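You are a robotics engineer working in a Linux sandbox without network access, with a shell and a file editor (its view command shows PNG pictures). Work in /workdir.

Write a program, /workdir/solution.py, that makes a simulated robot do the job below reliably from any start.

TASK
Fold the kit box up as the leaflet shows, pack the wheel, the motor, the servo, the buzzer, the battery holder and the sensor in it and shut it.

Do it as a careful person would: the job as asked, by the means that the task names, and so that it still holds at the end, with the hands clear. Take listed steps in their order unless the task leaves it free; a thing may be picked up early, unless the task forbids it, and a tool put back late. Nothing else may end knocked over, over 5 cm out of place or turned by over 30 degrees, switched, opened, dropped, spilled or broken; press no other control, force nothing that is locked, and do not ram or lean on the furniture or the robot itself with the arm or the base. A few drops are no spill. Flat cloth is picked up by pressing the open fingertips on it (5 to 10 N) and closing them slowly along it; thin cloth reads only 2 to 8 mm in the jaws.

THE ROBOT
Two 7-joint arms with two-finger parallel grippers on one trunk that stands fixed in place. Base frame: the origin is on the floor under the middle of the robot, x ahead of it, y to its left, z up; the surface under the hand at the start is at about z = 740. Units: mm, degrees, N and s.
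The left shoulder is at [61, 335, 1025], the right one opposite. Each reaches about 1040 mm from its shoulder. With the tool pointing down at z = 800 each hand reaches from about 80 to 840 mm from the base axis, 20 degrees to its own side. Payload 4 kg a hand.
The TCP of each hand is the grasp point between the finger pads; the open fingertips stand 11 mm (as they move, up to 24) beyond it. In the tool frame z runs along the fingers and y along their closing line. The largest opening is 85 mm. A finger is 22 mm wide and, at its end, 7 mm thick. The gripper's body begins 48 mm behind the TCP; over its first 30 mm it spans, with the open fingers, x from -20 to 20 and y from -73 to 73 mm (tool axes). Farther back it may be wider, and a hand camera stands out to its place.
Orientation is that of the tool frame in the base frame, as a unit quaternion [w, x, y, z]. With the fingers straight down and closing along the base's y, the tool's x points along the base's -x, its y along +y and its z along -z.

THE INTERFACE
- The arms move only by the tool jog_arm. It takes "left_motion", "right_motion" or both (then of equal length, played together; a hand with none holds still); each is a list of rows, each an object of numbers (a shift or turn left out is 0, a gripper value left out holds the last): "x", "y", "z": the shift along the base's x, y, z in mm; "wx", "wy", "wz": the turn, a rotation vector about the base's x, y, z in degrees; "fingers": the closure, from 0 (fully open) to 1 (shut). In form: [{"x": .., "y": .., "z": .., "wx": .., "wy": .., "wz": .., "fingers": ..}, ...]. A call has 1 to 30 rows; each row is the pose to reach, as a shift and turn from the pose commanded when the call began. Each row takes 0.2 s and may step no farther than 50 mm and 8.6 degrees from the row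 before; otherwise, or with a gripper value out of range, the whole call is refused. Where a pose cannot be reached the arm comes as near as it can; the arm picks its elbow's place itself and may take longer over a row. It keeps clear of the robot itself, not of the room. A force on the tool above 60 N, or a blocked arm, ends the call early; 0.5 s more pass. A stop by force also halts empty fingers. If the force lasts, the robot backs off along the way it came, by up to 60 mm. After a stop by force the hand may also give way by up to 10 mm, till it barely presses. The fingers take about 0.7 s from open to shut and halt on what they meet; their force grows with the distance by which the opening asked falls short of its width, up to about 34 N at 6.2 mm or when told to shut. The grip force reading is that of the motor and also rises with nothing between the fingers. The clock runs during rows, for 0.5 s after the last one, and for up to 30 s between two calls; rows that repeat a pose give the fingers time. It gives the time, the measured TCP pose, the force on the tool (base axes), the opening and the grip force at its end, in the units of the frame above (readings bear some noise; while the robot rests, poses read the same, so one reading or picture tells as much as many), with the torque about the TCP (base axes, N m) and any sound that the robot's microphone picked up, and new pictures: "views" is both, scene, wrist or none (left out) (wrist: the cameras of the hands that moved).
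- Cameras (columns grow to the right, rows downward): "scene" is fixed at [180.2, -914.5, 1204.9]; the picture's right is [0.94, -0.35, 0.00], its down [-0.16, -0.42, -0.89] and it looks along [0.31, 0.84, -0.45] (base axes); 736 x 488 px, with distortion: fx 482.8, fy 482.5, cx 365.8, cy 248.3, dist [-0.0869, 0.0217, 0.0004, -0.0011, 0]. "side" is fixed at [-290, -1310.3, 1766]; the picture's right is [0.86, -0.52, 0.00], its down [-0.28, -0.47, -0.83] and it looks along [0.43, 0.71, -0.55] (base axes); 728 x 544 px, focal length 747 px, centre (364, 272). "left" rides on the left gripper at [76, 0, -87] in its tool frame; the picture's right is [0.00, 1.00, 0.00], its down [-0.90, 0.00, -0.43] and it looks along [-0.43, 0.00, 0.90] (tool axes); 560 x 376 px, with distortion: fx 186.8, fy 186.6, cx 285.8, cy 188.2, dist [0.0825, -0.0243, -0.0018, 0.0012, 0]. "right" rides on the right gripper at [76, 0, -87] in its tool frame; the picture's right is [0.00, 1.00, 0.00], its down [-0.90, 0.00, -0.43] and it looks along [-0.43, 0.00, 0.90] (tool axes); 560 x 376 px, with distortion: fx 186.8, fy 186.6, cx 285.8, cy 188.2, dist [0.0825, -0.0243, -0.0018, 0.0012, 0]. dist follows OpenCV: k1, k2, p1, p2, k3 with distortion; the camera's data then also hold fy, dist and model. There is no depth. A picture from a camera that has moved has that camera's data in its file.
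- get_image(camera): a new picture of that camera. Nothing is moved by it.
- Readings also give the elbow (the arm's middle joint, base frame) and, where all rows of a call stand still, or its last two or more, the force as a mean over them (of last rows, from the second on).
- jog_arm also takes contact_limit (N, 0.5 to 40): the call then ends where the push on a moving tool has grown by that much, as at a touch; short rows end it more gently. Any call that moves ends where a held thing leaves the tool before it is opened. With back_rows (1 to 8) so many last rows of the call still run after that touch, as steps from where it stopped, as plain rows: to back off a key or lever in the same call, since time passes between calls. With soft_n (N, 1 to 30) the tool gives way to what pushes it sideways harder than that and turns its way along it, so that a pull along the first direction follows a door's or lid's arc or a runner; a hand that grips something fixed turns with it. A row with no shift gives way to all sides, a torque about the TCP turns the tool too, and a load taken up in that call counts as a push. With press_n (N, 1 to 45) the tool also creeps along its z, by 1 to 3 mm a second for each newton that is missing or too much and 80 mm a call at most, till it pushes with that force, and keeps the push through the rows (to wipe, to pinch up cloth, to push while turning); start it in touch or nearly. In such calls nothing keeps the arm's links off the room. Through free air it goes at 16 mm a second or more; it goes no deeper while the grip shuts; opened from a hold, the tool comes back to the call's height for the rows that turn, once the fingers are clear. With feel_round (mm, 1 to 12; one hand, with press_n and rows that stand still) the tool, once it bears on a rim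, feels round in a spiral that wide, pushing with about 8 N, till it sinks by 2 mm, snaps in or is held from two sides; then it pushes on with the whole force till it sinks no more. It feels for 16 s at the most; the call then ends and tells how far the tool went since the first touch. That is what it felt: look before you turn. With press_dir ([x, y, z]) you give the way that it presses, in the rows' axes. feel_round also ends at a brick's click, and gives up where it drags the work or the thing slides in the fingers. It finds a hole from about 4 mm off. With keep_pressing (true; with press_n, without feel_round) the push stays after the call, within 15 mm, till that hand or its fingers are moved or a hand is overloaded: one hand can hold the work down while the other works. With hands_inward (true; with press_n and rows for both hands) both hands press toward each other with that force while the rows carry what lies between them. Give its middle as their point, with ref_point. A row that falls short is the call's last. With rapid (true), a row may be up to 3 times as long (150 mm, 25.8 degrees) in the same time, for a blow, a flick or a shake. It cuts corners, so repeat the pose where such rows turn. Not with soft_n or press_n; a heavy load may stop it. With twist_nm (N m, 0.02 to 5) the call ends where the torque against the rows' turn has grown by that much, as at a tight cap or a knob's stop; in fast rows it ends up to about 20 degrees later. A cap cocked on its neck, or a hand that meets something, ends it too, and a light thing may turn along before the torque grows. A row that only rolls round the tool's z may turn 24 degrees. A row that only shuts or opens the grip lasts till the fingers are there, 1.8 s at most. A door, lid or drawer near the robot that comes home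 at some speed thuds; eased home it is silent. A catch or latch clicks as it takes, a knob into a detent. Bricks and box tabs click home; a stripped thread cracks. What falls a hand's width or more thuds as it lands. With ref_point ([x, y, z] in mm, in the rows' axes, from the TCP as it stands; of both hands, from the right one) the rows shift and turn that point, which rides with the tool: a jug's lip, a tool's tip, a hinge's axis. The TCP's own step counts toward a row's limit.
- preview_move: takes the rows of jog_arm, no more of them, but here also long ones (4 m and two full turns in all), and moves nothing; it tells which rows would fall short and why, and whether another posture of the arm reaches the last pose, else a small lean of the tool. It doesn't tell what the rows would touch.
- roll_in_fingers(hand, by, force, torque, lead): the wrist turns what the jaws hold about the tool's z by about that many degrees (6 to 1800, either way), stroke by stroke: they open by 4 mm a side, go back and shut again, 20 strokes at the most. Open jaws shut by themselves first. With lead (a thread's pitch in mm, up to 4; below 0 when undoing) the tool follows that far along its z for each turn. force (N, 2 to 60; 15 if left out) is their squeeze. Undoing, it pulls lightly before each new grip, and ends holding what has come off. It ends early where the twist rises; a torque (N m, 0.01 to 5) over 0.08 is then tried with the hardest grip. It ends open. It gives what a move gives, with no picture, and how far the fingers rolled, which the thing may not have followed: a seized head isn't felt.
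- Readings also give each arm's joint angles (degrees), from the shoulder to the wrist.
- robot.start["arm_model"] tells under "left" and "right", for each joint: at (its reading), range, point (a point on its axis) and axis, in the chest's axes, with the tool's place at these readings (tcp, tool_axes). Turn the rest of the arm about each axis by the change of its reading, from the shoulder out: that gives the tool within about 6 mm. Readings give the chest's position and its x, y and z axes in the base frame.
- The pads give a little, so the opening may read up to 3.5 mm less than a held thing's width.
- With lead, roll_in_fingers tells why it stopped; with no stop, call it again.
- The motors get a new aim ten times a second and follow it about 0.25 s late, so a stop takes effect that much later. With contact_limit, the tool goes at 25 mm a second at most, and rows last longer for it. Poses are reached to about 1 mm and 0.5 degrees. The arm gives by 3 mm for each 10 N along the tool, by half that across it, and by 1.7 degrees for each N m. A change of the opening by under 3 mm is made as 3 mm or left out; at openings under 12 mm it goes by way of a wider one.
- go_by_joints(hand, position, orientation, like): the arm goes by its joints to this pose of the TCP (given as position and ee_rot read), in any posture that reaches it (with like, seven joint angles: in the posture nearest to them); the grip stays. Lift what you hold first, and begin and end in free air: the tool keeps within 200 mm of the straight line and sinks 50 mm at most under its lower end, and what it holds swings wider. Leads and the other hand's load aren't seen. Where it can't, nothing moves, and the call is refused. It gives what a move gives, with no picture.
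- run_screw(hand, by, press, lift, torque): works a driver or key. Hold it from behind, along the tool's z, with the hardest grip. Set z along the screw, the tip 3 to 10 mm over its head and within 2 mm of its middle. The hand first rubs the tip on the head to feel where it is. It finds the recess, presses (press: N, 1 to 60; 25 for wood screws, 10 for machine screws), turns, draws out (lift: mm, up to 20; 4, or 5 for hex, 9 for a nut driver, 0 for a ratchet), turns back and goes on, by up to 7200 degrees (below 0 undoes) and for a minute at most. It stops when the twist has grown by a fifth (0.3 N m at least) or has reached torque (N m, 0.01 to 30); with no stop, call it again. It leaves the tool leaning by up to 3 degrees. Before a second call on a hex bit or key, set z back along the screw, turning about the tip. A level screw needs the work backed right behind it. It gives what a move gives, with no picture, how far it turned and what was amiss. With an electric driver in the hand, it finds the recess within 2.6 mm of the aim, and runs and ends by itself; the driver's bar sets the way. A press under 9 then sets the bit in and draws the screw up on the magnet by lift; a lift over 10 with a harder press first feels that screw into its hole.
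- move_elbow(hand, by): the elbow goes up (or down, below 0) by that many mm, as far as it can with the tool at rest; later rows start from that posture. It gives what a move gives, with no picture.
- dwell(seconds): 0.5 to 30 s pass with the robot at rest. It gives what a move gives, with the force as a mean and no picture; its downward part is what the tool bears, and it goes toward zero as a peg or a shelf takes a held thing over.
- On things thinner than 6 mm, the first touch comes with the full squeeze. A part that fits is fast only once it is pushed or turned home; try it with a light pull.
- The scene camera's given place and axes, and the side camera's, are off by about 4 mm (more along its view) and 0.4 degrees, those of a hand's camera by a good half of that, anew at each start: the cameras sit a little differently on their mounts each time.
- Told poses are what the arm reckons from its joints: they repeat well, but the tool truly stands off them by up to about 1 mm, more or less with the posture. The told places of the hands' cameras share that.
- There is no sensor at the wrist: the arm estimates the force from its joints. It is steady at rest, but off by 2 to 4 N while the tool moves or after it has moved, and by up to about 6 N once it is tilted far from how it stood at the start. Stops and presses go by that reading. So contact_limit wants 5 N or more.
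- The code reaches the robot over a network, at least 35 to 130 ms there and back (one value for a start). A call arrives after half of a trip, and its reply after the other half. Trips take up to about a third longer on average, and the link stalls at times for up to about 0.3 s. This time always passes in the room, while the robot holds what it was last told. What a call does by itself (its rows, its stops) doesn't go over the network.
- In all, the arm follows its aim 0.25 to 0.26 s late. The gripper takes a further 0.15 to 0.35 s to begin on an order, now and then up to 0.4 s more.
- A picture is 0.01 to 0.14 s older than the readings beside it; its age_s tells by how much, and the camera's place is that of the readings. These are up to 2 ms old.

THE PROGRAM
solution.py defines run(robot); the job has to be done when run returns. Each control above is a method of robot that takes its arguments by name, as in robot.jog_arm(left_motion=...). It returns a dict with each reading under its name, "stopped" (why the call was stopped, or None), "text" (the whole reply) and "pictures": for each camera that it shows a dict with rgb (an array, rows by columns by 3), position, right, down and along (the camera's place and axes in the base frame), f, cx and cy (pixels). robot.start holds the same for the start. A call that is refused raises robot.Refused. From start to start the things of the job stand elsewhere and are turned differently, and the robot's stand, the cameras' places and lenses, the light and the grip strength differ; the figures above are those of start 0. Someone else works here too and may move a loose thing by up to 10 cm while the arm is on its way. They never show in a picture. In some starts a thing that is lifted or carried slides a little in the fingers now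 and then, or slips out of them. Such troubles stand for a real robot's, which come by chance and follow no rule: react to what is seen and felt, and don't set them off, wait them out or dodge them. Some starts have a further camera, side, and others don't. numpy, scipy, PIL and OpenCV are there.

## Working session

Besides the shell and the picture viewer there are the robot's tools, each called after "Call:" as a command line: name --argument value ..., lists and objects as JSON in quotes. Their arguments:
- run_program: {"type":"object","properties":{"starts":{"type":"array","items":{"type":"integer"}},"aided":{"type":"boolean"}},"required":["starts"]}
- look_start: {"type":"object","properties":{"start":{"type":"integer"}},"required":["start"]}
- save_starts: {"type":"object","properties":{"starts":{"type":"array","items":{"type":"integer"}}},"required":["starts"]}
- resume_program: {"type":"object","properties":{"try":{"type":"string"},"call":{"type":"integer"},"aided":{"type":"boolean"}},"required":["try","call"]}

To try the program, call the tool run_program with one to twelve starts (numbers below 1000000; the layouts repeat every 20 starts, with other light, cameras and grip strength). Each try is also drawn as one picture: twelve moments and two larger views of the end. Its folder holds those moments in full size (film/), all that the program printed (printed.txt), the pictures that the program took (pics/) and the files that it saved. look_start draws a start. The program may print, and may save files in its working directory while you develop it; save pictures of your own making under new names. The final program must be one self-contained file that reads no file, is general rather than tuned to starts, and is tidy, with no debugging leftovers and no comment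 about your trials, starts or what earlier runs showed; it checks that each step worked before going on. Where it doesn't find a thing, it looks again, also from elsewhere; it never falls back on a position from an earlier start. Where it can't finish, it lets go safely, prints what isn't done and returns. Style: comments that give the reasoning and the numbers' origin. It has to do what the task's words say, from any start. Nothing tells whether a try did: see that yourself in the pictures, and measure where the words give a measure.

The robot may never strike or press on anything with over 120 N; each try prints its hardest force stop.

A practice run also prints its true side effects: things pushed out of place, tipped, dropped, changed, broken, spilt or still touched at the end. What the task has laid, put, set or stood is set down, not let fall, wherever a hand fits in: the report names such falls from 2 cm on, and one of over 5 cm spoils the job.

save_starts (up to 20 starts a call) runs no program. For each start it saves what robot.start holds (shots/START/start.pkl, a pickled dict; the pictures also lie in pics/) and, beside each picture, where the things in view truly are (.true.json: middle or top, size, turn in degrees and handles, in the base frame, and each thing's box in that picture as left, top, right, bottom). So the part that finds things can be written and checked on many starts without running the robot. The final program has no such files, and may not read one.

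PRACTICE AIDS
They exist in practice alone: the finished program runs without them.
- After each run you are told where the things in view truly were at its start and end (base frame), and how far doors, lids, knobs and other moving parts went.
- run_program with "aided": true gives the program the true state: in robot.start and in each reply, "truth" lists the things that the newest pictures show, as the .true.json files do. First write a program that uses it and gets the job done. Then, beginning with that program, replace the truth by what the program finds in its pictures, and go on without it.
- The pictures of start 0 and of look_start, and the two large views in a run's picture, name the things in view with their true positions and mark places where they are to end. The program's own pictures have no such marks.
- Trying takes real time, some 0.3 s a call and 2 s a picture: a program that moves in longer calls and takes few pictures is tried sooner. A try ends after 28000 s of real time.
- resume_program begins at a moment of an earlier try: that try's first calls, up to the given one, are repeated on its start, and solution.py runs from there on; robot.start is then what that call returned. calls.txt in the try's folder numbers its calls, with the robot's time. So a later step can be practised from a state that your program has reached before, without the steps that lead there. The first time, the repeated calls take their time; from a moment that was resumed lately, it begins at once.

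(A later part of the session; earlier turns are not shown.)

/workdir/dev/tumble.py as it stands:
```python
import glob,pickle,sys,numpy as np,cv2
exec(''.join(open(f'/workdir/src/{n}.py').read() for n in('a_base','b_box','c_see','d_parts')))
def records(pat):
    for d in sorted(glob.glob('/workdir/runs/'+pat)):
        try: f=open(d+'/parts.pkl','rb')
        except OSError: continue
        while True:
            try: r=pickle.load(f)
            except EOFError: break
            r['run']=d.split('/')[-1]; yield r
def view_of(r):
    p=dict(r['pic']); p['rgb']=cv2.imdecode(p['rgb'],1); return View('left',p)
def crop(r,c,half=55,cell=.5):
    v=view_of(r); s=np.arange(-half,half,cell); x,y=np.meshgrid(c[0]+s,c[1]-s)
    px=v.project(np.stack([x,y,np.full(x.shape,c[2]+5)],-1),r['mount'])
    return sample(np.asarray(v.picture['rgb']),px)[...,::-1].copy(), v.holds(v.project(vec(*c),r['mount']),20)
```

Call:
run_program --starts '[521,523,525,527,530,532,536,539]' --aided true

```text
start 521: the program ran to its end; ended at 1540 s after 601 calls; force stops 0; side effects: buzzer was let fall 5 cm into its place; picture: runs/109_start521/film.png
truly, at the start (base frame, mm): kit box middle [423.0, -122.0, 741.0], turned 162.0 degrees; wheel middle [346.0, 313.0, 758.0], turned 53.0 degrees; kit box inside top [422.0, -124.0, 743.0], turned 162.0 degrees; motor middle [420.0, 260.0, 760.0], turned 145.0 degrees; servo middle [468.0, 323.0, 759.0], turned 140.0 degrees; buzzer middle [396.0, 381.0, 758.0], turned 138.0 degrees; battery holder middle [498.0, 202.0, 758.0], turned 141.0 degrees; sensor middle [545.0, 266.0, 758.0], turned 146.0 degrees; kit box right front ear middle [341.0, 27.0, 741.0], turned to -0.0 degrees (shut 90.0, open 0.0);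 kit box front wall middle [459.0, -9.0, 741.0], turned to -0.0 degrees (shut 90.0, open 0.0); kit box wall top middle [468.0, 19.0, 741.0], turned to -0.0 degrees (shut 90.0, open 0.0); kit box inner wall middle [476.0, 47.0, 741.0], turned to -0.0 degrees (shut 90.0, open 0.0); kit box right side middle [305.0, -85.0, 741.0], turned to 0.0 degrees (shut 90.0, open 0.0); goods board middle [451.0, 287.0, 744.0], turned 53.0 degrees; kit box left front ear middle [576.0, -47.0, 741.0], turned to -0.0 degrees (shut 90.0, open 0.0); kit box right back ear middle [270.0, -197.0, 741.0], turned to 0.0 degrees (shut 90.0, open 0.0)
truly, at the end (base frame, mm): kit box middle [456.0, -198.0, 741.0], turned 180.0 degrees; wheel middle [403.0, -221.0, 752.0], turned -42.0 degrees; kit box inside top [456.0, -199.0, 743.0], turned 180.0 degrees; motor middle [461.0, -162.0, 754.0], turned 90.0 degrees; servo middle [509.0, -225.0, 753.0], turned 180.0 degrees; buzzer middle [415.0, -151.0, 752.0], turned 92.0 degrees; battery holder middle [457.0, -237.0, 752.0], turned 90.0 degrees; sensor middle [502.0, -154.0, 753.0], turned 90.0 degrees; kit box right lid wing middle [364.0, -201.0, 773.0], turned to 90.6 degrees (shut 90.0, open 0.0); kit box right side middle [360.0, -197.0, 768.0], turned to 89.8 degrees (shut 90.0, open 0.0); kit box lid middle [456.0, -205.0, 794.0], turned to 92.9 degrees (shut 90.0, open 0.0); kit box right back ear middle [388.0, -286.0, 768.0], turned to 89.5 degrees (shut 90.0, open 0.0); kit box right front ear middle [390.0, -109.0, 768.0], turned to 89.6 degrees (shut 90.0, open 0.0); kit box wall top middle [457.0, -109.0, 794.0], turned to 94.6 degrees (shut 90.0, open 0.0); kit box back wall middle [455.0, -290.0, 768.0], turned to 87.6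 degrees (shut 90.0, open 0.0); kit box lid flap middle [457.0, -117.0, 771.0], turned to 86.9 degrees (shut 90.0, open 0.0)
truly, parts that move: kit box right front ear turns from 90 (shut) to 0 (open) degrees: -0 at the start, -31.9 to 155.7 on the way, 89.6 at the end; kit box front wall turns from 90 (shut) to 0 (open) degrees: -0 at the start, -0 to 90.5 on the way, 89.5 at the end; kit box wall top turns from 90 (shut) to 0 (open) degrees: -0 at the start, -0.1 to 97.8 on the way, 94.6 at the end; kit box inner wall turns from 90 (shut) to 0 (open) degrees: -0 at the start, -0.8 to 108.8 on the way, 84.6 at the end; kit box right side turns from 90 (shut) to 0 (open) degrees: 0 at the start, 0 to 147.8 on the way, 89.8 at the end; kit box left front ear turns from 90 (shut) to 0 (open) degrees: -0 at the start, -58.9 to 156.8 on the way, 89.6 at the end; kit box right back ear turns from 90 (shut) to 0 (open) degrees: 0 at the start, -31.8 to 156.3 on the way, 89.5 at the end; kit box back wall turns from 90 (shut) to 0 (open) degrees: -0 at the start, -0 to 90.5 on the way, 87.6 at the end

start 523: the program ran to its end; ended at 1735 s after 577 calls; force stops 0; side effects: kit motor was dropped, not set down; motor was let fall 7 cm into its place; picture: runs/109_start523/film.png
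truly, at the start (base frame, mm): kit box middle [512.0, -100.0, 741.0], turned -167.0 degrees; wheel middle [406.0, 249.0, 758.0], turned 89.0 degrees; kit box inside top [512.0, -102.0, 743.0], turned -167.0 degrees; motor middle [497.0, 249.0, 760.0], turned -179.0 degrees; servo middle [499.0, 328.0, 759.0], turned 176.0 degrees; buzzer middle [407.0, 333.0, 758.0], turned 174.0 degrees; battery holder middle [594.0, 248.0, 758.0], turned 177.0 degrees; sensor middle [595.0, 328.0, 758.0], turned -178.0 degrees; kit box right front ear middle [366.0, -12.0, 741.0], turned to -0.0 degrees (shut 90.0, open 0.0); kit box front wall middle [486.0, 15.0, 741.0], turned to -0.0 degrees (shut 90.0, open 0.0); kit box wall top middle [479.0, 45.0, 741.0], turned to -0.0 degrees (shut 90.0, open 0.0); kit box right side middle [392.0, -127.0, 741.0], turned to 0.0 degrees (shut 90.0, open 0.0); kit box inner wall middle [473.0, 73.0, 741.0], turned to -0.0 degrees (shut 90.0, open 0.0); goods board middle [506.0, 289.0, 744.0], turned 89.0 degrees; kit box left front ear middle [606.0, 42.0, 741.0], turned to -0.0 degrees (shut 90.0, open 0.0); kit box right back ear middle [418.0, -242.0, 741.0], turned to 0.0 degrees (shut 90.0, open 0.0)
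truly, at the end (base frame, mm): kit box middle [458.0, -195.0, 741.0], turned 180.0 degrees; wheel middle [403.0, -219.0, 752.0], turned 143.0 degrees; kit box inside top [458.0, -197.0, 743.0], turned 180.0 degrees; motor middle [545.0, -88.0, 751.0], turned 176.0 degrees; servo middle [510.0, -221.0, 753.0], turned 180.0 degrees; buzzer middle [407.0, 333.0, 758.0], turned 174.0 degrees; battery holder middle [459.0, -235.0, 752.0], turned -91.0 degrees; sensor middle [595.0, 328.0, 758.0], turned -178.0 degrees; kit box wall top middle [458.0, -107.0, 794.0], turned to 91.6 degrees (shut 90.0, open 0.0); kit box left front ear middle [526.0, -107.0, 768.0], turned to 89.6 degrees (shut 90.0, open 0.0); kit box front wall middle [458.0, -103.0, 768.0], turned to 89.5 degrees (shut 90.0, open 0.0); kit box inner wall middle [458.0, -111.0, 768.0], turned to 87.7 degrees (shut 90.0, open 0.0); kit box left side middle [554.0, -196.0, 768.0], turned to 89.4 degrees (shut 90.0, open 0.0); kit box right front ear middle [391.0, -106.0, 768.0], turned to 89.6 degrees (shut 90.0, open 0.0); kit box left back ear middle [524.0, -284.0, 768.0], turned to 90.2 degrees (shut 90.0, open 0.0); kit box right side middle [361.0, -195.0, 768.0], turned to 89.4 degrees (shut 90.0, open 0.0)
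truly, parts that move: kit box right front ear turns from 90 (shut) to 0 (open) degrees: -0 at the start, -32.5 to 156.2 on the way, 89.6 at the end; kit box front wall turns from 90 (shut) to 0 (open) degrees: -0 at the start, -0 to 90.6 on the way, 89.5 at the end; kit box wall top turns from 90 (shut) to 0 (open) degrees: -0 at the start, -0.4 to 98.4 on the way, 91.6 at the end; kit box right side turns from 90 (shut) to 0 (open) degrees: 0 at the start, 0 to 148 on the way, 89.4 at the end; kit box inner wall turns from 90 (shut) to 0 (open) degrees: -0 at the start, -0.8 to 109 on the way, 87.7 at the end; kit box left front ear turns from 90 (shut) to 0 (open) degrees: -0 at the start, -48.2 to 157.2 on the way, 89.6 at the end; kit box right back ear turns from 90 (shut) to 0 (open) degrees: 0 at the start, -32.5 to 156.4 on the way, 90.5 at the end; kit box back wall turns from 90 (shut) to 0 (open) degrees: -0 at the start, -0 to 18 on the way, 18 at the end

start 525: the program ran to its end; ended at 1229 s after 538 calls; force stops 0; side effects: kit battery was dropped, not set down; kit sensor was dropped, not set down; battery holder was let fall 7 cm into its place; sensor was let fall 5 cm into its place; picture: runs/109_start525/film.png
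truly, at the start (base frame, mm): kit box middle [447.0, -119.0, 741.0], turned 173.0 degrees; wheel middle [591.0, 248.0, 758.0], turned -94.0 degrees; kit box inside top [447.0, -121.0, 743.0], turned 173.0 degrees; motor middle [500.0, 252.0, 760.0], turned -2.0 degrees; servo middle [494.0, 173.0, 759.0], turned -7.0 degrees; buzzer middle [585.0, 164.0, 758.0], turned -9.0 degrees; battery holder middle [403.0, 259.0, 758.0], turned -6.0 degrees; sensor middle [398.0, 179.0, 758.0], turned -1.0 degrees; kit box front wall middle [461.0, -1.0, 741.0], turned to -0.0 degrees (shut 90.0, open 0.0); kit box wall top middle [464.0, 28.0, 741.0], turned to -0.0 degrees (shut 90.0, open 0.0); goods board middle [488.0, 213.0, 744.0], turned -94.0 degrees; kit box inner wall middle [467.0, 58.0, 741.0], turned to -0.0 degrees (shut 90.0, open 0.0); kit box left front ear middle [583.0, -16.0, 741.0], turned to -0.0 degrees (shut 90.0, open 0.0); kit box right front ear middle [338.0, 12.0, 741.0], turned to -0.0 degrees (shut 90.0, open 0.0); kit box left side middle [570.0, -133.0, 741.0], turned to 0.0 degrees (shut 90.0, open 0.0); kit box right side middle [325.0, -105.0, 741.0], turned to 0.0 degrees (shut 90.0, open 0.0)
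truly, at the end (base frame, mm): kit box middle [458.0, -196.0, 741.0], turned -180.0 degrees; wheel middle [404.0, -221.0, 752.0], turned -109.0 degrees; kit box inside top [458.0, -198.0, 743.0], turned -180.0 degrees; motor middle [460.0, -160.0, 754.0], turned -89.0 degrees; servo middle [513.0, -223.0, 753.0], turned 0.0 degrees; buzzer middle [414.0, -152.0, 752.0], turned -87.0 degrees; battery holder middle [458.0, -234.0, 752.0], turned -89.0 degrees; sensor middle [502.0, -153.0, 752.0], turned -89.0 degrees; kit box right lid wing middle [366.0, -200.0, 773.0], turned to 91.7 degrees (shut 90.0, open 0.0); kit box right side middle [361.0, -197.0, 768.0], turned to 89.8 degrees (shut 90.0, open 0.0); kit box lid middle [458.0, -203.0, 794.0], turned to 92.5 degrees (shut 90.0, open 0.0); kit box right back ear middle [391.0, -285.0, 768.0], turned to 89.5 degrees (shut 90.0, open 0.0); kit box right front ear middle [390.0, -108.0, 768.0], turned to 89.6 degrees (shut 90.0, open 0.0); kit box wall top middle [457.0, -108.0, 794.0], turned to 94.4 degrees (shut 90.0, open 0.0); kit box back wall middle [458.0, -289.0, 768.0], turned to 87.6 degrees (shut 90.0, open 0.0); kit box lid flap middle [457.0, -116.0, 772.0], turned to 87.2 degrees (shut 90.0, open 0.0)
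truly, parts that move: kit box front wall turns from 90 (shut) to 0 (open) degrees: -0 at the start, -0 to 90.6 on the way, 89.5 at the end; kit box wall top turns from 90 (shut) to 0 (open) degrees: -0 at the start, -1 to 98.3 on the way, 94.4 at the end; kit box inner wall turns from 90 (shut) to 0 (open) degrees: -0 at the start, -1 to 109.8 on the way, 84.8 at the end; kit box left front ear turns from 90 (shut) to 0 (open) degrees: -0 at the start, -50.4 to 155.8 on the way, 89.6 at the end; kit box right front ear turns from 90 (shut) to 0 (open) degrees: -0 at the start, -30.8 to 156.1 on the way, 89.6 at the end; kit box left side turns from 90 (shut) to 0 (open) degrees: 0 at the start, 0 to 152.6 on the way, 89.8 at the end; kit box right side turns from 90 (shut) to 0 (open) degrees: 0 at the start, 0 to 147.6 on the way, 89.8 at the end; kit box back wall turns from 90 (shut) to 0 (open) degrees: -0 at the start, -0 to 90.5 on the way, 87.6 at the end

start 527: the program ran to its end; ended at 1394 s after 566 calls; force stops 0; side effects: none; picture: runs/109_start527/film.png
truly, at the start (base frame, mm): kit box middle [488.0, -133.0, 741.0], turned -162.0 degrees; wheel middle [500.0, 175.0, 758.0], turned 168.0 degrees; kit box inside top [489.0, -134.0, 743.0], turned -162.0 degrees; motor middle [517.0, 265.0, 760.0], turned -100.0 degrees; servo middle [439.0, 282.0, 759.0], turned -105.0 degrees; buzzer middle [417.0, 193.0, 758.0], turned -107.0 degrees; battery holder middle [537.0, 360.0, 758.0], turned -104.0 degrees; sensor middle [458.0, 376.0, 758.0], turned -99.0 degrees; kit box front wall middle [451.0, -20.0, 741.0], turned to -0.0 degrees (shut 90.0, open 0.0); kit box wall top middle [442.0, 8.0, 741.0], turned to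 -0.0 degrees (shut 90.0, open 0.0); kit box inner wall middle [432.0, 36.0, 741.0], turned to -0.0 degrees (shut 90.0, open 0.0); kit box right front ear middle [335.0, -60.0, 741.0], turned to -0.0 degrees (shut 90.0, open 0.0); kit box left front ear middle [568.0, 18.0, 741.0], turned to -0.0 degrees (shut 90.0, open 0.0); kit box right side middle [372.0, -171.0, 741.0], turned to 0.0 degrees (shut 90.0, open 0.0); kit box left side middle [605.0, -94.0, 741.0], turned to 0.0 degrees (shut 90.0, open 0.0); kit box back wall middle [526.0, -245.0, 741.0], turned to -0.0 degrees (shut 90.0, open 0.0)
truly, at the end (base frame, mm): kit box middle [459.0, -197.0, 741.0], turned 180.0 degrees; wheel middle [402.0, -220.0, 752.0], turned 72.0 degrees; kit box inside top [459.0, -198.0, 743.0], turned 180.0 degrees; motor middle [463.0, -157.0, 754.0], turned -91.0 degrees; servo middle [510.0, -223.0, 753.0], turned 179.0 degrees; buzzer middle [417.0, -151.0, 752.0], turned -91.0 degrees; battery holder middle [458.0, -234.0, 752.0], turned -90.0 degrees; sensor middle [506.0, -154.0, 752.0], turned -90.0 degrees; kit box right lid wing middle [367.0, -200.0, 773.0], turned to 90.8 degrees (shut 90.0, open 0.0); kit box right side middle [362.0, -196.0, 768.0], turned to 89.4 degrees (shut 90.0, open 0.0); kit box lid middle [459.0, -204.0, 794.0], turned to 92.9 degrees (shut 90.0, open 0.0); kit box right back ear middle [391.0, -285.0, 768.0], turned to 89.5 degrees (shut 90.0, open 0.0); kit box right front ear middle [392.0, -108.0, 768.0], turned to 89.6 degrees (shut 90.0, open 0.0); kit box wall top middle [459.0, -108.0, 794.0], turned to 91.2 degrees (shut 90.0, open 0.0); kit box back wall middle [459.0, -289.0, 768.0], turned to 87.7 degrees (shut 90.0,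 open 0.0); kit box lid flap middle [459.0, -116.0, 771.0], turned to 86.8 degrees (shut 90.0, open 0.0)
truly, parts that move: kit box front wall turns from 90 (shut) to 0 (open) degrees: -0 at the start, -0 to 90.5 on the way, 89.5 at the end; kit box wall top turns from 90 (shut) to 0 (open) degrees: -0 at the start, -0 to 98.3 on the way, 91.2 at the end; kit box inner wall turns from 90 (shut) to 0 (open) degrees: -0 at the start, -0 to 108.7 on the way, 88 at the end; kit box right front ear turns from 90 (shut) to 0 (open) degrees: -0 at the start, -33.3 to 156.2 on the way, 89.6 at the end; kit box left front ear turns from 90 (shut) to 0 (open) degrees: -0 at the start, -40.3 to 156.8 on the way, 89.6 at the end; kit box right side turns from 90 (shut) to 0 (open) degrees: 0 at the start, 0 to 148.2 on the way, 89.4 at the end; kit box left side turns from 90 (shut) to 0 (open) degrees: 0 at the start, 0 to 150 on the way, 89.5 at the end; kit box back wall turns from 90 (shut) to 0 (open) degrees: -0 at the start, -0 to 90.5 on the way, 87.7 at the end

start 530: the program ran to its end; ended at 1522 s after 567 calls; force stops 0; side effects: none; picture: runs/109_start530/film.png
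truly, at the start (base frame, mm): kit box middle [521.0, -98.0, 741.0], turned 179.0 degrees; wheel middle [602.0, 301.0, 758.0], turned -77.0 degrees; kit box inside top [521.0, -100.0, 743.0], turned 179.0 degrees; motor middle [513.0, 278.0, 760.0], turned 15.0 degrees; servo middle [531.0, 201.0, 759.0], turned 10.0 degrees; buzzer middle [621.0, 219.0, 758.0], turned 8.0 degrees; battery holder middle [419.0, 256.0, 758.0], turned 11.0 degrees; sensor middle [438.0, 178.0, 758.0], turned 16.0 degrees; kit box right side middle [398.0, -95.0, 741.0], turned to 0.0 degrees (shut 90.0, open 0.0); goods board middle [514.0, 237.0, 744.0], turned -77.0 degrees; kit box right front ear middle [401.0, 22.0, 741.0], turned to -0.0 degrees (shut 90.0, open 0.0); kit box front wall middle [524.0, 20.0, 741.0], turned to -0.0 degrees (shut 90.0, open 0.0); kit box right back ear middle [395.0, -213.0, 741.0], turned to 0.0 degrees (shut 90.0, open 0.0); kit box back wall middle [518.0, -216.0, 741.0], turned to -0.0 degrees (shut 90.0, open 0.0); kit box wall top middle [525.0, 50.0, 741.0], turned to -0.0 degrees (shut 90.0, open 0.0); kit box inner wall middle [526.0, 79.0, 741.0], turned to -0.0 degrees (shut 90.0, open 0.0)
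truly, at the end (base frame, mm): kit box middle [459.0, -197.0, 741.0], turned 179.0 degrees; wheel middle [405.0, -221.0, 752.0], turned -45.0 degrees; kit box inside top [459.0, -198.0, 743.0], turned 179.0 degrees; motor middle [463.0, -159.0, 754.0], turned -90.0 degrees; servo middle [512.0, -224.0, 753.0], turned -1.0 degrees; buzzer middle [418.0, -150.0, 752.0], turned -94.0 degrees; battery holder middle [459.0, -234.0, 752.0], turned -91.0 degrees; sensor middle [506.0, -154.0, 752.0], turned 90.0 degrees; kit box right lid wing middle [368.0, -199.0, 773.0], turned to 93.2 degrees (shut 90.0, open 0.0); kit box right side middle [362.0, -195.0, 768.0], turned to 89.4 degrees (shut 90.0, open 0.0); kit box lid middle [459.0, -204.0, 793.0], turned to 93.0 degrees (shut 90.0, open 0.0); kit box right back ear middle [390.0, -284.0, 768.0], turned to 89.5 degrees (shut 90.0, open 0.0); kit box right front ear middle [393.0, -107.0, 768.0], turned to 89.6 degrees (shut 90.0, open 0.0); kit box wall top middle [460.0, -108.0, 794.0], turned to 91.3 degrees (shut 90.0, open 0.0); kit box back wall middle [458.0, -289.0, 768.0], turned to 87.7 degrees (shut 90.0, open 0.0); kit box lid flap middle [460.0, -116.0, 770.0], turned to 86.8 degrees (shut 90.0, open 0.0)
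truly, parts that move: kit box right side turns from 90 (shut) to 0 (open) degrees: 0 at the start, 0 to 147.5 on the way, 89.4 at the end; kit box right front ear turns from 90 (shut) to 0 (open) degrees: -0 at the start, -30.4 to 155.1 on the way, 89.6 at the end; kit box front wall turns from 90 (shut) to 0 (open) degrees: -0 at the start, -0 to 90.6 on the way, 89.5 at the end; kit box right back ear turns from 90 (shut) to 0 (open) degrees: 0 at the start, -30.4 to 156 on the way, 89.5 at the end; kit box back wall turns from 90 (shut) to 0 (open) degrees: -0 at the start, -0 to 90.5 on the way, 87.7 at the end; kit box wall top turns from 90 (shut) to 0 (open) degrees: -0 at the start, -0.4 to 98.4 on the way, 91.3 at the end; kit box inner wall turns from 90 (shut) to 0 (open) degrees: -0 at the start, -1 to 108.8 on the way, 88 at the end; kit box left back ear turns from 90 (shut) to 0 (open) degrees: 0 at the start, -45.9 to 156.1 on the way, 89.5 at the end

start 532: the program ran to its end; ended at 1373 s after 549 calls; force stops 0; side effects: none; picture: runs/109_start532/film.png
truly, at the start (base frame, mm): kit box middle [398.0, -117.0, 741.0], turned 180.0 degrees; wheel middle [494.0, 358.0, 758.0], turned -69.0 degrees; kit box inside top [398.0, -119.0, 743.0], turned 180.0 degrees; motor middle [409.0, 323.0, 760.0], turned 23.0 degrees; servo middle [438.0, 249.0, 759.0], turned 18.0 degrees; buzzer middle [525.0, 280.0, 758.0], turned 16.0 degrees; battery holder middle [320.0, 287.0, 758.0], turned 19.0 degrees; sensor middle [349.0, 213.0, 758.0], turned 24.0 degrees; kit box front wall middle [398.0, 1.0, 741.0], turned to -0.0 degrees (shut 90.0, open 0.0); kit box wall top middle [399.0, 31.0, 741.0], turned to -0.0 degrees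 (shut 90.0, open 0.0); kit box inner wall middle [399.0, 60.0, 741.0], turned to -0.0 degrees (shut 90.0, open 0.0); kit box right front ear middle [275.0, 0.0, 741.0], turned to -0.0 degrees (shut 90.0, open 0.0); kit box right side middle [275.0, -117.0, 741.0], turned to 0.0 degrees (shut 90.0, open 0.0); goods board middle [416.0, 282.0, 744.0], turned -69.0 degrees; kit box left front ear middle [521.0, 0.0, 741.0], turned to -0.0 degrees (shut 90.0, open 0.0); kit box left side middle [521.0, -118.0, 741.0], turned to 0.0 degrees (shut 90.0, open 0.0)
truly, at the end (base frame, mm): kit box middle [458.0, -197.0, 741.0], turned 180.0 degrees; wheel middle [404.0, -220.0, 752.0], turned 143.0 degrees; kit box inside top [458.0, -198.0, 743.0], turned 180.0 degrees; motor middle [464.0, -155.0, 754.0], turned -90.0 degrees; servo middle [513.0, -223.0, 753.0], turned 0.0 degrees; buzzer middle [418.0, -149.0, 752.0], turned -92.0 degrees; battery holder middle [459.0, -233.0, 752.0], turned -90.0 degrees; sensor middle [506.0, -153.0, 752.0], turned 90.0 degrees; kit box right lid wing middle [367.0, -200.0, 772.0], turned to 92.3 degrees (shut 90.0, open 0.0); kit box right side middle [362.0, -196.0, 768.0], turned to 89.8 degrees (shut 90.0, open 0.0); kit box lid middle [458.0, -204.0, 793.0], turned to 93.3 degrees (shut 90.0, open 0.0); kit box right back ear middle [391.0, -285.0, 768.0], turned to 89.5 degrees (shut 90.0, open 0.0); kit box right front ear middle [392.0, -108.0, 768.0], turned to 89.6 degrees (shut 90.0, open 0.0); kit box wall top middle [459.0, -108.0, 794.0], turned to 94.5 degrees (shut 90.0, open 0.0); kit box back wall middle [458.0, -289.0, 768.0], turned to 87.7 degrees (shut 90.0, open 0.0); kit box lid flap middle [459.0, -116.0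, 769.0], turned to 86.4 degrees (shut 90.0, open 0.0)
truly, parts that move: kit box front wall turns from 90 (shut) to 0 (open) degrees: -0 at the start, -0 to 90.5 on the way, 89.5 at the end; kit box wall top turns from 90 (shut) to 0 (open) degrees: -0 at the start, -0 to 98.5 on the way, 94.5 at the end; kit box inner wall turns from 90 (shut) to 0 (open) degrees: -0 at the start, -0 to 108.9 on the way, 84.7 at the end; kit box right front ear turns from 90 (shut) to 0 (open) degrees: -0 at the start, -30.4 to 155.7 on the way, 89.6 at the end; kit box right side turns from 90 (shut) to 0 (open) degrees: 0 at the start, 0 to 147.5 on the way, 89.8 at the end; kit box left front ear turns from 90 (shut) to 0 (open) degrees: -0 at the start, -59.6 to 156.9 on the way, 89.6 at the end; kit box left side turns from 90 (shut) to 0 (open) degrees: 0 at the start, 0 to 155.2 on the way, 89.7 at the end; kit box back wall turns from 90 (shut) to 0 (open) degrees: -0 at the start, -0 to 90.5 on the way, 87.7 at the end

start 536: the program ran to its end; ended at 1070 s after 413 calls; force stops 0; side effects: kit wheel was dropped, not set down; wheel was let fall 6 cm into its place; picture: runs/109_start536/film.png
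truly, at the start (base frame, mm): kit box middle [382.0, -95.0, 741.0], turned 168.0 degrees; wheel middle [469.0, 286.0, 758.0], turned -84.0 degrees; kit box inside top [382.0, -97.0, 743.0], turned 168.0 degrees; motor middle [378.0, 275.0, 760.0], turned 8.0 degrees; servo middle [386.0, 196.0, 759.0], turned 3.0 degrees; buzzer middle [478.0, 203.0, 758.0], turned 1.0 degrees; battery holder middle [282.0, 265.0, 758.0], turned 4.0 degrees; sensor middle [291.0, 185.0, 758.0], turned 9.0 degrees; kit box front wall middle [407.0, 21.0, 741.0], turned to -0.0 degrees (shut 90.0, open 0.0); kit box wall top middle [413.0, 50.0, 741.0], turned to -0.0 degrees (shut 90.0, open 0.0); goods board middle [374.0, 234.0, 744.0], turned -84.0 degrees; kit box inner wall middle [419.0, 79.0, 741.0], turned to -0.0 degrees (shut 90.0, open 0.0); kit box right front ear middle [286.0, 46.0, 741.0], turned to -0.0 degrees (shut 90.0, open 0.0); kit box right side middle [262.0, -69.0, 741.0], turned to 0.0 degrees (shut 90.0, open 0.0); kit box left front ear middle [527.0, -6.0, 741.0], turned to -0.0 degrees (shut 90.0, open 0.0); kit box left side middle [502.0, -121.0, 741.0], turned to 0.0 degrees (shut 90.0, open 0.0)
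truly, at the end (base frame, mm): kit box middle [449.0, -198.0, 741.0], turned -180.0 degrees; wheel middle [424.0, -149.0, 768.0], turned -180.0 degrees; kit box inside top [449.0, -200.0, 743.0], turned -180.0 degrees; motor middle [378.0, 275.0, 760.0], turned 8.0 degrees; servo middle [386.0, 196.0, 759.0], turned 3.0 degrees; buzzer middle [478.0, 203.0, 758.0], turned 1.0 degrees; battery holder middle [448.0, -237.0, 752.0], turned 90.0 degrees; sensor middle [291.0, 185.0, 758.0], turned 9.0 degrees; kit box lid flap middle [450.0, -473.0, 884.0], turned to 58.4 degrees (shut 90.0, open 0.0); kit box wall top middle [449.0, -109.0, 794.0], turned to 90.6 degrees (shut 90.0, open 0.0); kit box inner wall middle [449.0, -113.0, 768.0], turned to 88.6 degrees (shut 90.0, open 0.0); kit box front wall middle [449.0, -106.0, 768.0], turned to 89.5 degrees (shut 90.0, open 0.0); kit box left front ear middle [517.0, -109.0, 768.0], turned to 89.6 degrees (shut 90.0, open 0.0); kit box right front ear middle [382.0, -109.0, 768.0], turned to 89.6 degrees (shut 90.0, open 0.0); kit box left side middle [546.0, -198.0, 768.0], turned to 89.8 degrees (shut 90.0, open 0.0); kit box right side middle [353.0, -198.0, 768.0], turned to 89.3 degrees (shut 90.0, open 0.0)
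truly, parts that move: kit box front wall turns from 90 (shut) to 0 (open) degrees: -0 at the start, -0 to 90.5 on the way, 89.5 at the end; kit box wall top turns from 90 (shut) to 0 (open) degrees: -0 at the start, -0 to 97.5 on the way, 90.6 at the end; kit box inner wall turns from 90 (shut) to 0 (open) degrees: -0 at the start, -0.6 to 109 on the way, 88.6 at the end; kit box right front ear turns from 90 (shut) to 0 (open) degrees: -0 at the start, -33 to 156.3 on the way, 89.6 at the end; kit box right side turns from 90 (shut) to 0 (open) degrees: 0 at the start, 0 to 148.1 on the way, 89.3 at the end; kit box left front ear turns from 90 (shut) to 0 (open) degrees: -0 at the start, -59.7 to 156.3 on the way, 89.6 at the end; kit box left side turns from 90 (shut) to 0 (open) degrees: 0 at the start, 0 to 155.3 on the way, 89.8 at the end; kit box back wall turns from 90 (shut) to 0 (open) degrees: -0 at the start, -0 to 13.5 on the way, 13.5 at the end

start 539: the program ran to its end; ended at 1301 s after 558 calls; force stops 0; side effects: kit buzzer was dropped, not set down; kit battery was dropped, not set down; buzzer was let fall 8 cm into its place; battery holder was let fall 8 cm into its place; sensor was let fall 5 cm into its place; picture: runs/109_start539/film.png
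truly, at the start (base frame, mm): kit box middle [419.0, -126.0, 741.0], turned -168.0 degrees; wheel middle [415.0, 381.0, 758.0], turned -16.0 degrees; kit box inside top [419.0, -128.0, 743.0], turned -168.0 degrees; motor middle [393.0, 292.0, 760.0], turned 76.0 degrees; servo middle [469.0, 270.0, 759.0], turned 71.0 degrees; buzzer middle [496.0, 358.0, 758.0], turned 69.0 degrees; battery holder middle [367.0, 199.0, 758.0], turned 72.0 degrees; sensor middle [444.0, 177.0, 758.0], turned 77.0 degrees; kit box front wall middle [395.0, -10.0, 741.0], turned to -0.0 degrees (shut 90.0, open 0.0); kit box wall top middle [389.0, 19.0, 741.0], turned to -0.0 degrees (shut 90.0, open 0.0); kit box inner wall middle [383.0, 48.0, 741.0], turned to -0.0 degrees (shut 90.0, open 0.0); goods board middle [429.0, 273.0, 744.0], turned -16.0 degrees; kit box right front ear middle [274.0, -36.0, 741.0], turned to -0.0 degrees (shut 90.0, open 0.0); kit box left front ear middle [515.0, 14.0, 741.0], turned to -0.0 degrees (shut 90.0, open 0.0); kit box right side middle [298.0, -151.0, 741.0], turned to 0.0 degrees (shut 90.0, open 0.0); kit box left side middle [539.0, -101.0, 741.0], turned to 0.0 degrees (shut 90.0, open 0.0)
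truly, at the end (base frame, mm): kit box middle [458.0, -196.0, 741.0], turned 180.0 degrees; wheel middle [404.0, -219.0, 752.0], turned -36.0 degrees; kit box inside top [458.0, -197.0, 743.0], turned 180.0 degrees; motor middle [463.0, -158.0, 754.0], turned 90.0 degrees; servo middle [511.0, -222.0, 753.0], turned 0.0 degrees; battery holder middle [459.0, -236.0, 752.0], turned 90.0 degrees; sensor middle [505.0, -151.0, 752.0], turned 90.0 degrees; kit box right lid wing middle [367.0, -199.0, 773.0], turned to 91.7 degrees (shut 90.0, open 0.0); kit box right side middle [361.0, -196.0, 768.0], turned to 89.7 degrees (shut 90.0, open 0.0); kit box lid middle [458.0, -203.0, 794.0], turned to 92.8 degrees (shut 90.0, open 0.0); kit box right back ear middle [391.0, -284.0, 768.0], turned to 89.5 degrees (shut 90.0, open 0.0); kit box right front ear middle [391.0, -107.0, 768.0], turned to 89.6 degrees (shut 90.0, open 0.0); kit box wall top middle [458.0, -107.0, 794.0], turned to 93.9 degrees (shut 90.0, open 0.0); kit box back wall middle [458.0, -288.0, 768.0], turned to 87.7 degrees (shut 90.0, open 0.0); kit box lid flap middle [458.0, -116.0, 771.0], turned to 86.9 degrees (shut 90.0, open 0.0); kit box inner wall middle [458.0, -111.0, 768.0], turned to 85.3 degrees (shut 90.0, open 0.0)
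truly, parts that move: kit box front wall turns from 90 (shut) to 0 (open) degrees: -0 at the start, -0 to 90.5 on the way, 89.5 at the end; kit box wall top turns from 90 (shut) to 0 (open) degrees: -0 at the start, -0.1 to 98.2 on the way, 93.9 at the end; kit box inner wall turns from 90 (shut) to 0 (open) degrees: -0 at the start, -0.8 to 108.9 on the way, 85.3 at the end; kit box right front ear turns from 90 (shut) to 0 (open) degrees: -0 at the start, -30.7 to 155.5 on the way, 89.6 at the end; kit box left front ear turns from 90 (shut) to 0 (open) degrees: -0 at the start, -61.4 to 156.1 on the way, 89.6 at the end; kit box right side turns from 90 (shut) to 0 (open) degrees: 0 at the start, 0 to 147.6 on the way, 89.7 at the end; kit box left side turns from 90 (shut) to 0 (open) degrees: 0 at the start, 0 to 155.8 on the way, 89.8 at the end; kit box back wall turns from 90 (shut) to 0 (open) degrees: -0 at the start, -0 to 90.5 on the way, 87.7 at the end
```

```bash
cd /workdir; for s in 521 523 525 536 539; do echo "== $s"; sed -n '/pack-bat/,/^# shut/p' runs/109_start$s/log.txt | grep -v "^  File\|  look\|r280 0\.[123]\|rolled h.* $\|STOP.*as much as\|elbow\|^  gap\|has slipped" | cut -c1-120 | awk '!(/see/ && /r120 0\.[1-4].*g9/)' | head -42; done
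```

```text
== 521
# pack-bat call 343 t=740 real 684
  see 352 buz r280 NONE -0.03 ([396.0, 381.0, 758.0], 0) 
  see 352 sen r280 0.41 [545.0, 266.0] g9 err[0.1, -0.2],0 z9 tilt0
  DROP 362 [6.0, 45.0] z 85
  see 369 bat r100 0.30 [462.0, -157.0] g3 err[-0.5, 0.5],-1 z3 tilt0 in box [5.0, 42.0]
  see 372 bat r120 0.31 [462.0, -156.0] g3 err[0.2, 0.5],-1 z3 tilt0 in box [5.0, 43.0]
  see 387 bat r100 0.30 [456.0, -238.0] g3 err[-0.5, 1.2],-1 z3 tilt0 in box [0.0, -39.0]
# pack-whe call 387 t=872 real 904
  DROP 397 [-40.0, 104.0] z 83
  see 404 whe r100 NONE -0.33 ([414.0, -48.0, 749.0], 180) 
  see 407 whe r280 NONE -0.31 ([414.0, -48.0, 749.0], 180) 
  see 407 buz r280 0.03 [398.0, 379.0] g9 err[-2.7, 0.7],-15 z9 tilt0
  see 410 whe r280 NONE -0.03 ([414.0, -48.0, 749.0], 180) 
    rolled h18 0.96 [414.0, -49.0] g0 FOUND
  see 413 whe r120 NONE -0.05 ([414.0, -48.0, 749.0], 180) 
    rolled h18 0.95 [413.0, -48.0] g0 FOUND
  see 428 whe r100 0.04 [402.0, -221.0] g3 err[-0.4, -0.8],3 z3 tilt180 in box [-54.0, -23.0]
    rolled h18 0.94 [403.0, -221.0] g3 FOUND
# pack-ser call 428 t=1054 real 1200
  DROP 437 [2.0, 155.0] z 84
  see 444 ser r100 NONE -0.26 ([456.0, -54.0, 750.0], 0) 
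  see 447 ser r280 NONE -0.15 ([456.0, -54.0, 750.0], 0) 
  see 453 ser r120 0.34 [456.0, -54.0] g0 err[0.2, 0.3],0 z0 tilt0
  see 468 ser r100 0.18 [507.0, -225.0] g3 err[1.6, -0.0],-2 z3 tilt0 in box [52.0, -26.0]
# pack-mot call 468 t=1200 real 1368
  see 486 mot r100 0.14 [460.0, -161.0] g3 err[1.1, 1.2],1 z3 tilt0 in box [4.0, 37.0]
    rolled h22 0.77 [461.0, -161.0] g3 FOUND
    rolled h23 0.78 [460.0, -161.0] g3 FOUND
    rolled h22 0.77 [457.0, -161.0] g3 FOUND
# pack-buz call 486 t=1238 real 1404
  DROP 497 [-42.0, 46.0] z 55
  short 500 63.4 limit 6
  see 504 buz r100 0.29 [416.0, -152.0] g3 err[-1.2, -0.5],-1 z3 tilt0 in box [-41.0, 46.0]
  see 507 buz r120 0.27 [416.0, -152.0] g3 err[-1.2, -0.5],-2 z3 tilt0 in box [-41.0, 46.0]
  see 522 buz r100 0.30 [415.0, -152.0] g3 err[-1.1, 0.1],-1 z3 tilt0 in box [-41.0, 46.0]
# pack-sen call 522 t=1342 real 1481
  TUMBLE 531
  see 538 sen r100 NONE -0.13 ([466.0, 73.0, 750.0], 104) 
  see 544 sen r120 0.01 [477.0, 71.0] g0 err[-10.1, -4.4],85 z-3 tilt104
    rolled h22 0.76 [465.0, 70.0] g0 FOUND
    rolled h22 0.76 [465.0, 70.0] g0 FOUND
  see 559 sen r100 NONE -0.09 ([501.0, -154.0, 753.0], 104) 
== 523
# pack-bat call 327 t=728 real 687
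  see 336 sen r280 0.41 [595.0, 328.0] g9 err[0.1, -0.1],0 z9 tilt0
  TUMBLE 345
  NOTE 346 the left upper arm leant on something, up to 62 N : 
  STOP 346 stopped in row 6 (left hand): the arm was blocked (upper arm on something outside); the commanded pose is now
  PRINT Freeing the hands: stopped in row 6 (left hand): the arm was blocked (upper arm on something outside); the comma
  NOTE 347 the left upper arm leant on something, up to 52 N : 
  STOP 347 stopped in row 12 (left hand): the arm was blocked; the commanded pose is now the measured one
  short 347 60.4 limit 6
  NOTE 348 the left upper arm leant on something, up to 27 N : 
  NOTE 349 the left upper arm leant on something, up to 50 N : 
  STOP 349 stopped in row 3 (left hand): the arm was blocked (upper arm on something outside); the commanded pose is now
  NOTE 350 the left upper arm leant on something, up to 17 N : 
  CHECK FAILED 353
  PRINT Not yet right: pack-bat.
  see 356 bat r120 NONE -0.23 ([505.0, 29.0, 749.0], 0) 
  PRINT The battery holder isn't where it was seen.
  see 362 bat r120 0.30 [504.0, 29.0] g0 err[0.6, -0.2],1 z0 tilt0
  see 377 bat r100 0.25 [458.0, -236.0] g3 err[0.6, -0.2],2 z3 tilt0 in box [1.0, -41.0]
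# pack-whe call 377 t=885 real 972
  PRINT The wheel isn't where it was seen.
  DROP 388 [-15.0, 349.0] z 49
  see 395 whe r100 NONE -0.28 ([443.0, 156.0, 749.0], 0) 
  see 401 whe r120 0.22 [443.0, 155.0] g0 err[-0.8, -0.2],0 z0 tilt0
  see 416 whe r100 0.19 [403.0, -219.0] g3 err[0.1, 0.3],0 z3 tilt0 in box [-54.0, -24.0]
# pack-ser call 416 t=994 real 1111
  DROP 424 [12.0, 155.0] z 50
  see 431 ser r100 NONE -0.29 ([470.0, -35.0, 750.0], 0) 
  see 437 ser r120 0.32 [470.0, -35.0] g0 err[0.1, -0.1],1 z0 tilt0
  see 452 ser r100 0.16 [508.0, -221.0] g3 err[1.6, -0.1],-2 z3 tilt0 in box [51.0, -25.0]
# pack-mot call 452 t=1096 real 1216
  TUMBLE 461
  NOTE 462 the left upper arm leant on something, up to 45 N : 
  STOP 462 stopped in row 7 (left hand): the arm was blocked (upper arm on something outside); the commanded pose is now
  PRINT Freeing the hands: stopped in row 7 (left hand): the arm was blocked (upper arm on something outside); the comma
  NOTE 463 the left upper arm leant on something, up to 52 N : 
  STOP 463 stopped in row 5 (left hand): the arm was blocked (upper arm on something outside); the commanded pose is now
  short 463 91.0 limit 6
  NOTE 464 the left upper arm leant on something, up to 38 N : 
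  NOTE 465 the left upper arm leant on something, up to 65 N : 
  STOP 465 stopped in row 3 (left hand): the arm was blocked (upper arm on something outside); the commanded pose is now
  NOTE 466 the left upper arm leant on something, up to 20 N : 
== 525
# pack-bat call 344 t=734 real 695
  DROP 363 [-0.0, -38.0] z 85
  see 370 bat r100 0.27 [461.0, -241.0] g3 err[0.6, -1.0],0 z3 tilt0 in box [5.0, -45.0]
  see 373 bat r120 0.32 [461.0, -242.0] g3 err[1.2, -1.0],0 z3 tilt0 in box [5.0, -46.0]
  see 388 bat r100 0.29 [455.0, -235.0] g3 err[0.1, -1.7],2 z3 tilt0 in box [-1.0, -39.0]
# pack-whe call 388 t=850 real 899
  short 400 5.4 limit 6
  see 406 whe r100 0.18 [403.0, -221.0] g3 err[0.7, -1.2],0 z3 tilt0 in box [-54.0, -24.0]
# pack-ser call 406 t=915 real 964
  see 424 ser r100 0.15 [510.0, -223.0] g3 err[-1.5, 0.7],0 z3 tilt0 in box [54.0, -27.0]
# pack-mot call 424 t=961 real 1011
  see 442 mot r100 0.26 [459.0, -162.0] g3 err[0.8, -1.4],1 z3 tilt0 in box [3.0, 35.0]
# pack-buz call 442 t=1011 real 1068
  see 460 buz r100 0.29 [412.0, -153.0] g3 err[0.2, -1.5],0 z3 tilt0 in box [-43.0, 44.0]
# pack-sen call 460 t=1059 real 1115
  DROP 471 [47.0, 44.0] z 59
  short 474 67.0 limit 6
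  see 478 sen r100 0.34 [502.0, -155.0] g3 err[0.1, -0.2],1 z3 tilt0 in box [46.0, 41.0]
  see 481 sen r120 0.38 [501.0, -154.0] g3 err[-1.2, -1.4],1 z3 tilt0 in box [45.0, 43.0]
  see 496 sen r100 0.35 [501.0, -154.0] g3 err[-0.1, -1.0],0 z3 tilt0 in box [45.0, 43.0]
# all call 496 t=1154 real 1206
  see 499 bat r100 0.27 [456.0, -235.0] g3 err[-0.1, -0.7],0 z3 tilt0 in box [-0.0, -38.0]
  see 499 whe r100 0.18 [403.0, -221.0] g3 err[0.8, -1.2],2 z3 tilt0 in box [-54.0, -24.0]
  see 499 ser r100 0.16 [511.0, -223.0] g3 err[-1.3, 0.9],3 z3 tilt0 in box [54.0, -26.0]
  see 499 mot r100 0.26 [458.0, -162.0] g3 err[0.9, -1.9],0 z3 tilt0 in box [2.0, 35.0]
  see 499 buz r100 0.29 [413.0, -153.0] g3 err[0.2, -1.4],1 z3 tilt0 in box [-43.0, 44.0]
  see 499 sen r100 0.36 [501.0, -154.0] g3 err[-0.1, -0.8],1 z3 tilt0 in box [45.0, 43.0]
# shut call 499 t=1158 real 1228
== 536
# pack-bat call 345 t=764 real 709
  see 372 bat r100 0.29 [448.0, -237.0] g3 err[-0.2, 0.0],-1 z3 tilt0 in box [-1.0, -40.0]
# pack-whe call 372 t=865 real 905
  DROP 382 [-28.0, 53.0] z 83
  see 389 whe r100 NONE -0.33 ([424.0, -149.0, 768.0], 90) 
    rolled h50 0.79 [426.0, -149.0] g3 FOUND
    rolled h50 0.79 [426.0, -149.0] g3 FOUND
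  see 392 whe r120 NONE -0.25 ([424.0, -149.0, 768.0], 90) 
  PRINT The wheel isn't where it was seen.
  see 395 whe r280 NONE -0.26 ([424.0, -149.0, 768.0], 90) 
  see 398 whe r280 NONE -0.26 ([424.0, -149.0, 768.0], 90) 
  see 401 whe r280 NONE -0.26 ([424.0, -149.0, 768.0], 90) 
  see 404 whe r280 NONE -0.30 ([424.0, -149.0, 768.0], 90) 
  see 407 whe r280 NONE -0.46 ([424.0, -149.0, 768.0], 90) 
FAIL the wheel isn't to be seen
== 539
# pack-bat call 346 t=732 real 680
  DROP 365 [-10.0, 17.0] z 85
  see 372 bat r100 0.37 [450.0, -187.0] g3 err[1.4, 0.2],-1 z3 tilt0 in box [-8.0, 9.0]
  see 375 bat r120 0.35 [450.0, -187.0] g3 err[1.4, 0.2],-1 z3 tilt0 in box [-8.0, 9.0]
  see 390 bat r100 0.32 [457.0, -235.0] g3 err[0.2, 0.8],0 z3 tilt0 in box [0.0, -39.0]
# pack-whe call 390 t=868 real 897
  TUMBLE 399
  see 406 whe r100 NONE -0.33 ([472.0, 23.0, 749.0], 0) 
  see 412 whe r120 0.23 [471.0, 23.0] g0 err[-0.6, -0.7],0 z0 tilt0
  see 427 whe r100 0.21 [404.0, -218.0] g3 err[-0.6, 0.3],-1 z3 tilt0 in box [-54.0, -23.0]
# pack-ser call 427 t=986 real 1041
  see 445 ser r100 0.19 [510.0, -222.0] g3 err[-0.3, 0.3],-1 z3 tilt0 in box [52.0, -26.0]
# pack-mot call 445 t=1028 real 1083
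  see 463 mot r100 0.28 [462.0, -157.0] g3 err[0.9, -0.0],-1 z3 tilt0 in box [4.0, 39.0]
# pack-buz call 463 t=1084 real 1133
  DROP 473 [-21.0, 90.0] z 85
  see 480 buz r100 0.15 [433.0, -156.0] g3 err[-0.8, -0.9],0 z3 tilt180 in box [-24.0, 39.0]
    rolled h30 0.69 [434.0, -157.0] g3 FOUND
    rolled h18 0.84 [434.0, -156.0] g3 FOUND
    rolled h30 0.69 [434.0, -157.0] g3 FOUND
# pack-sen call 480 t=1136 real 1189
  DROP 491 [47.0, 44.0] z 59
  short 494 67.3 limit 6
  see 498 sen r100 0.34 [506.0, -154.0] g3 err[0.5, -0.8],0 z3 tilt0 in box [48.0, 43.0]
  see 501 sen r120 0.35 [505.0, -155.0] g3 err[-0.8, -0.1],0 z3 tilt0 in box [47.0, 41.0]
  see 516 sen r100 0.35 [505.0, -151.0] g3 err[0.8, 0.2],0 z3 tilt0 in box [47.0, 45.0]
# all call 516 t=1220 real 1254
  see 519 bat r100 0.30 [457.0, -235.0] g3 err[0.8, 0.5],-1 z3 tilt0 in box [0.0, -39.0]
  see 519 whe r100 0.21 [404.0, -218.0] g3 err[-0.6, 0.4],0 z3 tilt0 in box [-54.0, -23.0]
  see 519 ser r100 0.19 [510.0, -222.0] g3 err[-1.0, 0.5],-1 z3 tilt0 in box [53.0, -26.0]
  see 519 mot r100 0.27 [462.0, -157.0] g3 err[0.9, 0.2],0 z3 tilt0 in box [4.0, 39.0]
  see 519 buz r100 0.14 [433.0, -156.0] g3 err[-0.6, -0.8],0 z3 tilt180 in box [-24.0, 39.0]
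    rolled h30 0.69 [434.0, -157.0] g3 FOUND
    rolled h18 0.83 [434.0, -156.0] g3 FOUND
    rolled h30 0.69 [434.0, -157.0] g3 FOUND
  see 519 sen r100 0.34 [505.0, -151.0] g3 err[1.1, 0.1],0 z3 tilt0 in box [47.0, 45.0]
# shut call 519 t=1224 real 1292
```

```bash
cd /workdir && sed -n '/pack-mot/,$p' runs/109_start523/log.txt | tail -n +14| cut -c1-130 | head -36; grep -A8 "see 392" runs/109_start536/log.txt; grep -A4 "see 407" runs/109_start536/log.txt;  python3 - <<'E'
exec(open('/workdir/dev/tumble.py').read())
R=[r for r in records('109_start536') if r['n'] in(389,392,407)]+[r for r in records('109_start523')][-3:]
ims=[np.asarray(view_of(r).picture['rgb'])[...,::-1][20:340,70:490] for r in R]
cv2.imwrite('/tmp/t.png',np.vstack([np.hstack(ims[:3]),np.hstack(ims[3:6])]))
E
```

```text
  NOTE 466 the left upper arm leant on something, up to 20 N : 
  gap 466 12.2
  NOTE 468 right hand out of reach, approached as far as the  : row 4 (row 4: joint 6 at its end (1 is at the shoulder); short by 
  CHECK FAILED 469
  PRINT Not yet right: pack-mot.
  see 472 mot r120 NONE -0.03 ([545.0, -88.0, 751.0], 0) 
    rolled h22 0.65 [600.0, 301.0] g9 
    rolled h23 0.64 [597.0, 301.0] g9 
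    rolled h22 0.64 [595.0, 301.0] g9 
  PRINT The motor isn't where it was seen.
  see 475 mot r280 NONE -0.10 ([545.0, -88.0, 751.0], 0) 
    rolled h22 0.57 [602.0, 306.0] g9 
    rolled h23 0.56 [599.0, 304.0] g9 
    rolled h22 0.57 [597.0, 304.0] g9 
  see 478 mot r280 0.23 [544.0, -88.0] g0 err[0.8, 0.5],-2 z0 tilt0
  see 481 mot r120 NONE -0.10 ([545.0, -88.0, 751.0], 0) 
    rolled h22 0.57 [505.0, -198.0] g3 
    rolled h23 0.58 [505.0, -198.0] g3 
    rolled h22 0.56 [509.0, -198.0] g3 
  PRINT The motor isn't where it was seen.
  see 484 mot r280 NONE -0.10 ([545.0, -88.0, 751.0], 0) 
    rolled h22 0.56 [602.0, 306.0] g9 
    rolled h23 0.56 [600.0, 305.0] g9 
    rolled h22 0.56 [598.0, 305.0] g9 
  see 487 mot r280 0.23 [544.0, -89.0] g0 err[0.5, 1.0],-1 z0 tilt0
  see 490 mot r120 NONE -0.12 ([545.0, -88.0, 751.0], 0) 
    rolled h22 0.56 [566.0, -96.0] g9 
    rolled h23 0.54 [566.0, -96.0] g9 
    rolled h22 0.57 [566.0, -93.0] g9 
  PRINT The motor isn't where it was seen.
  see 493 mot r280 NONE -0.08 ([545.0, -88.0, 751.0], 0) 
    rolled h22 0.59 [602.0, 306.0] g9 
    rolled h23 0.58 [599.0, 305.0] g9 
    rolled h22 0.58 [597.0, 305.0] g9 
  see 496 mot r280 0.22 [544.0, -89.0] g0 err[0.5, 1.0],0 z0 tilt0
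  see 499 mot r120 NONE -0.11 ([545.0, -88.0, 751.0], 0) 
  see 392 whe r120 NONE -0.25 ([424.0, -149.0, 768.0], 90) 
    rolled h50 0.52 [423.0, -146.0] g3 
    rolled h18 0.30 [406.0, -190.0] g3 
    rolled h50 0.52 [423.0, -146.0] g3 
  PRINT The wheel isn't where it was seen.
  see 395 whe r280 NONE -0.26 ([424.0, -149.0, 768.0], 90) 
    rolled h50 0.52 [314.0, 193.0] g9 
    rolled h18 0.33 [598.0, -21.0] g0 
    rolled h50 0.52 [314.0, 193.0] g9 
  see 407 whe r280 NONE -0.46 ([424.0, -149.0, 768.0], 90) 
    rolled h50 0.33 [465.0, -223.0] g3 
    rolled h18 0.25 [330.0, -319.0] g0 
    rolled h50 0.33 [465.0, -223.0] g3 
FAIL the wheel isn't to be seen
```

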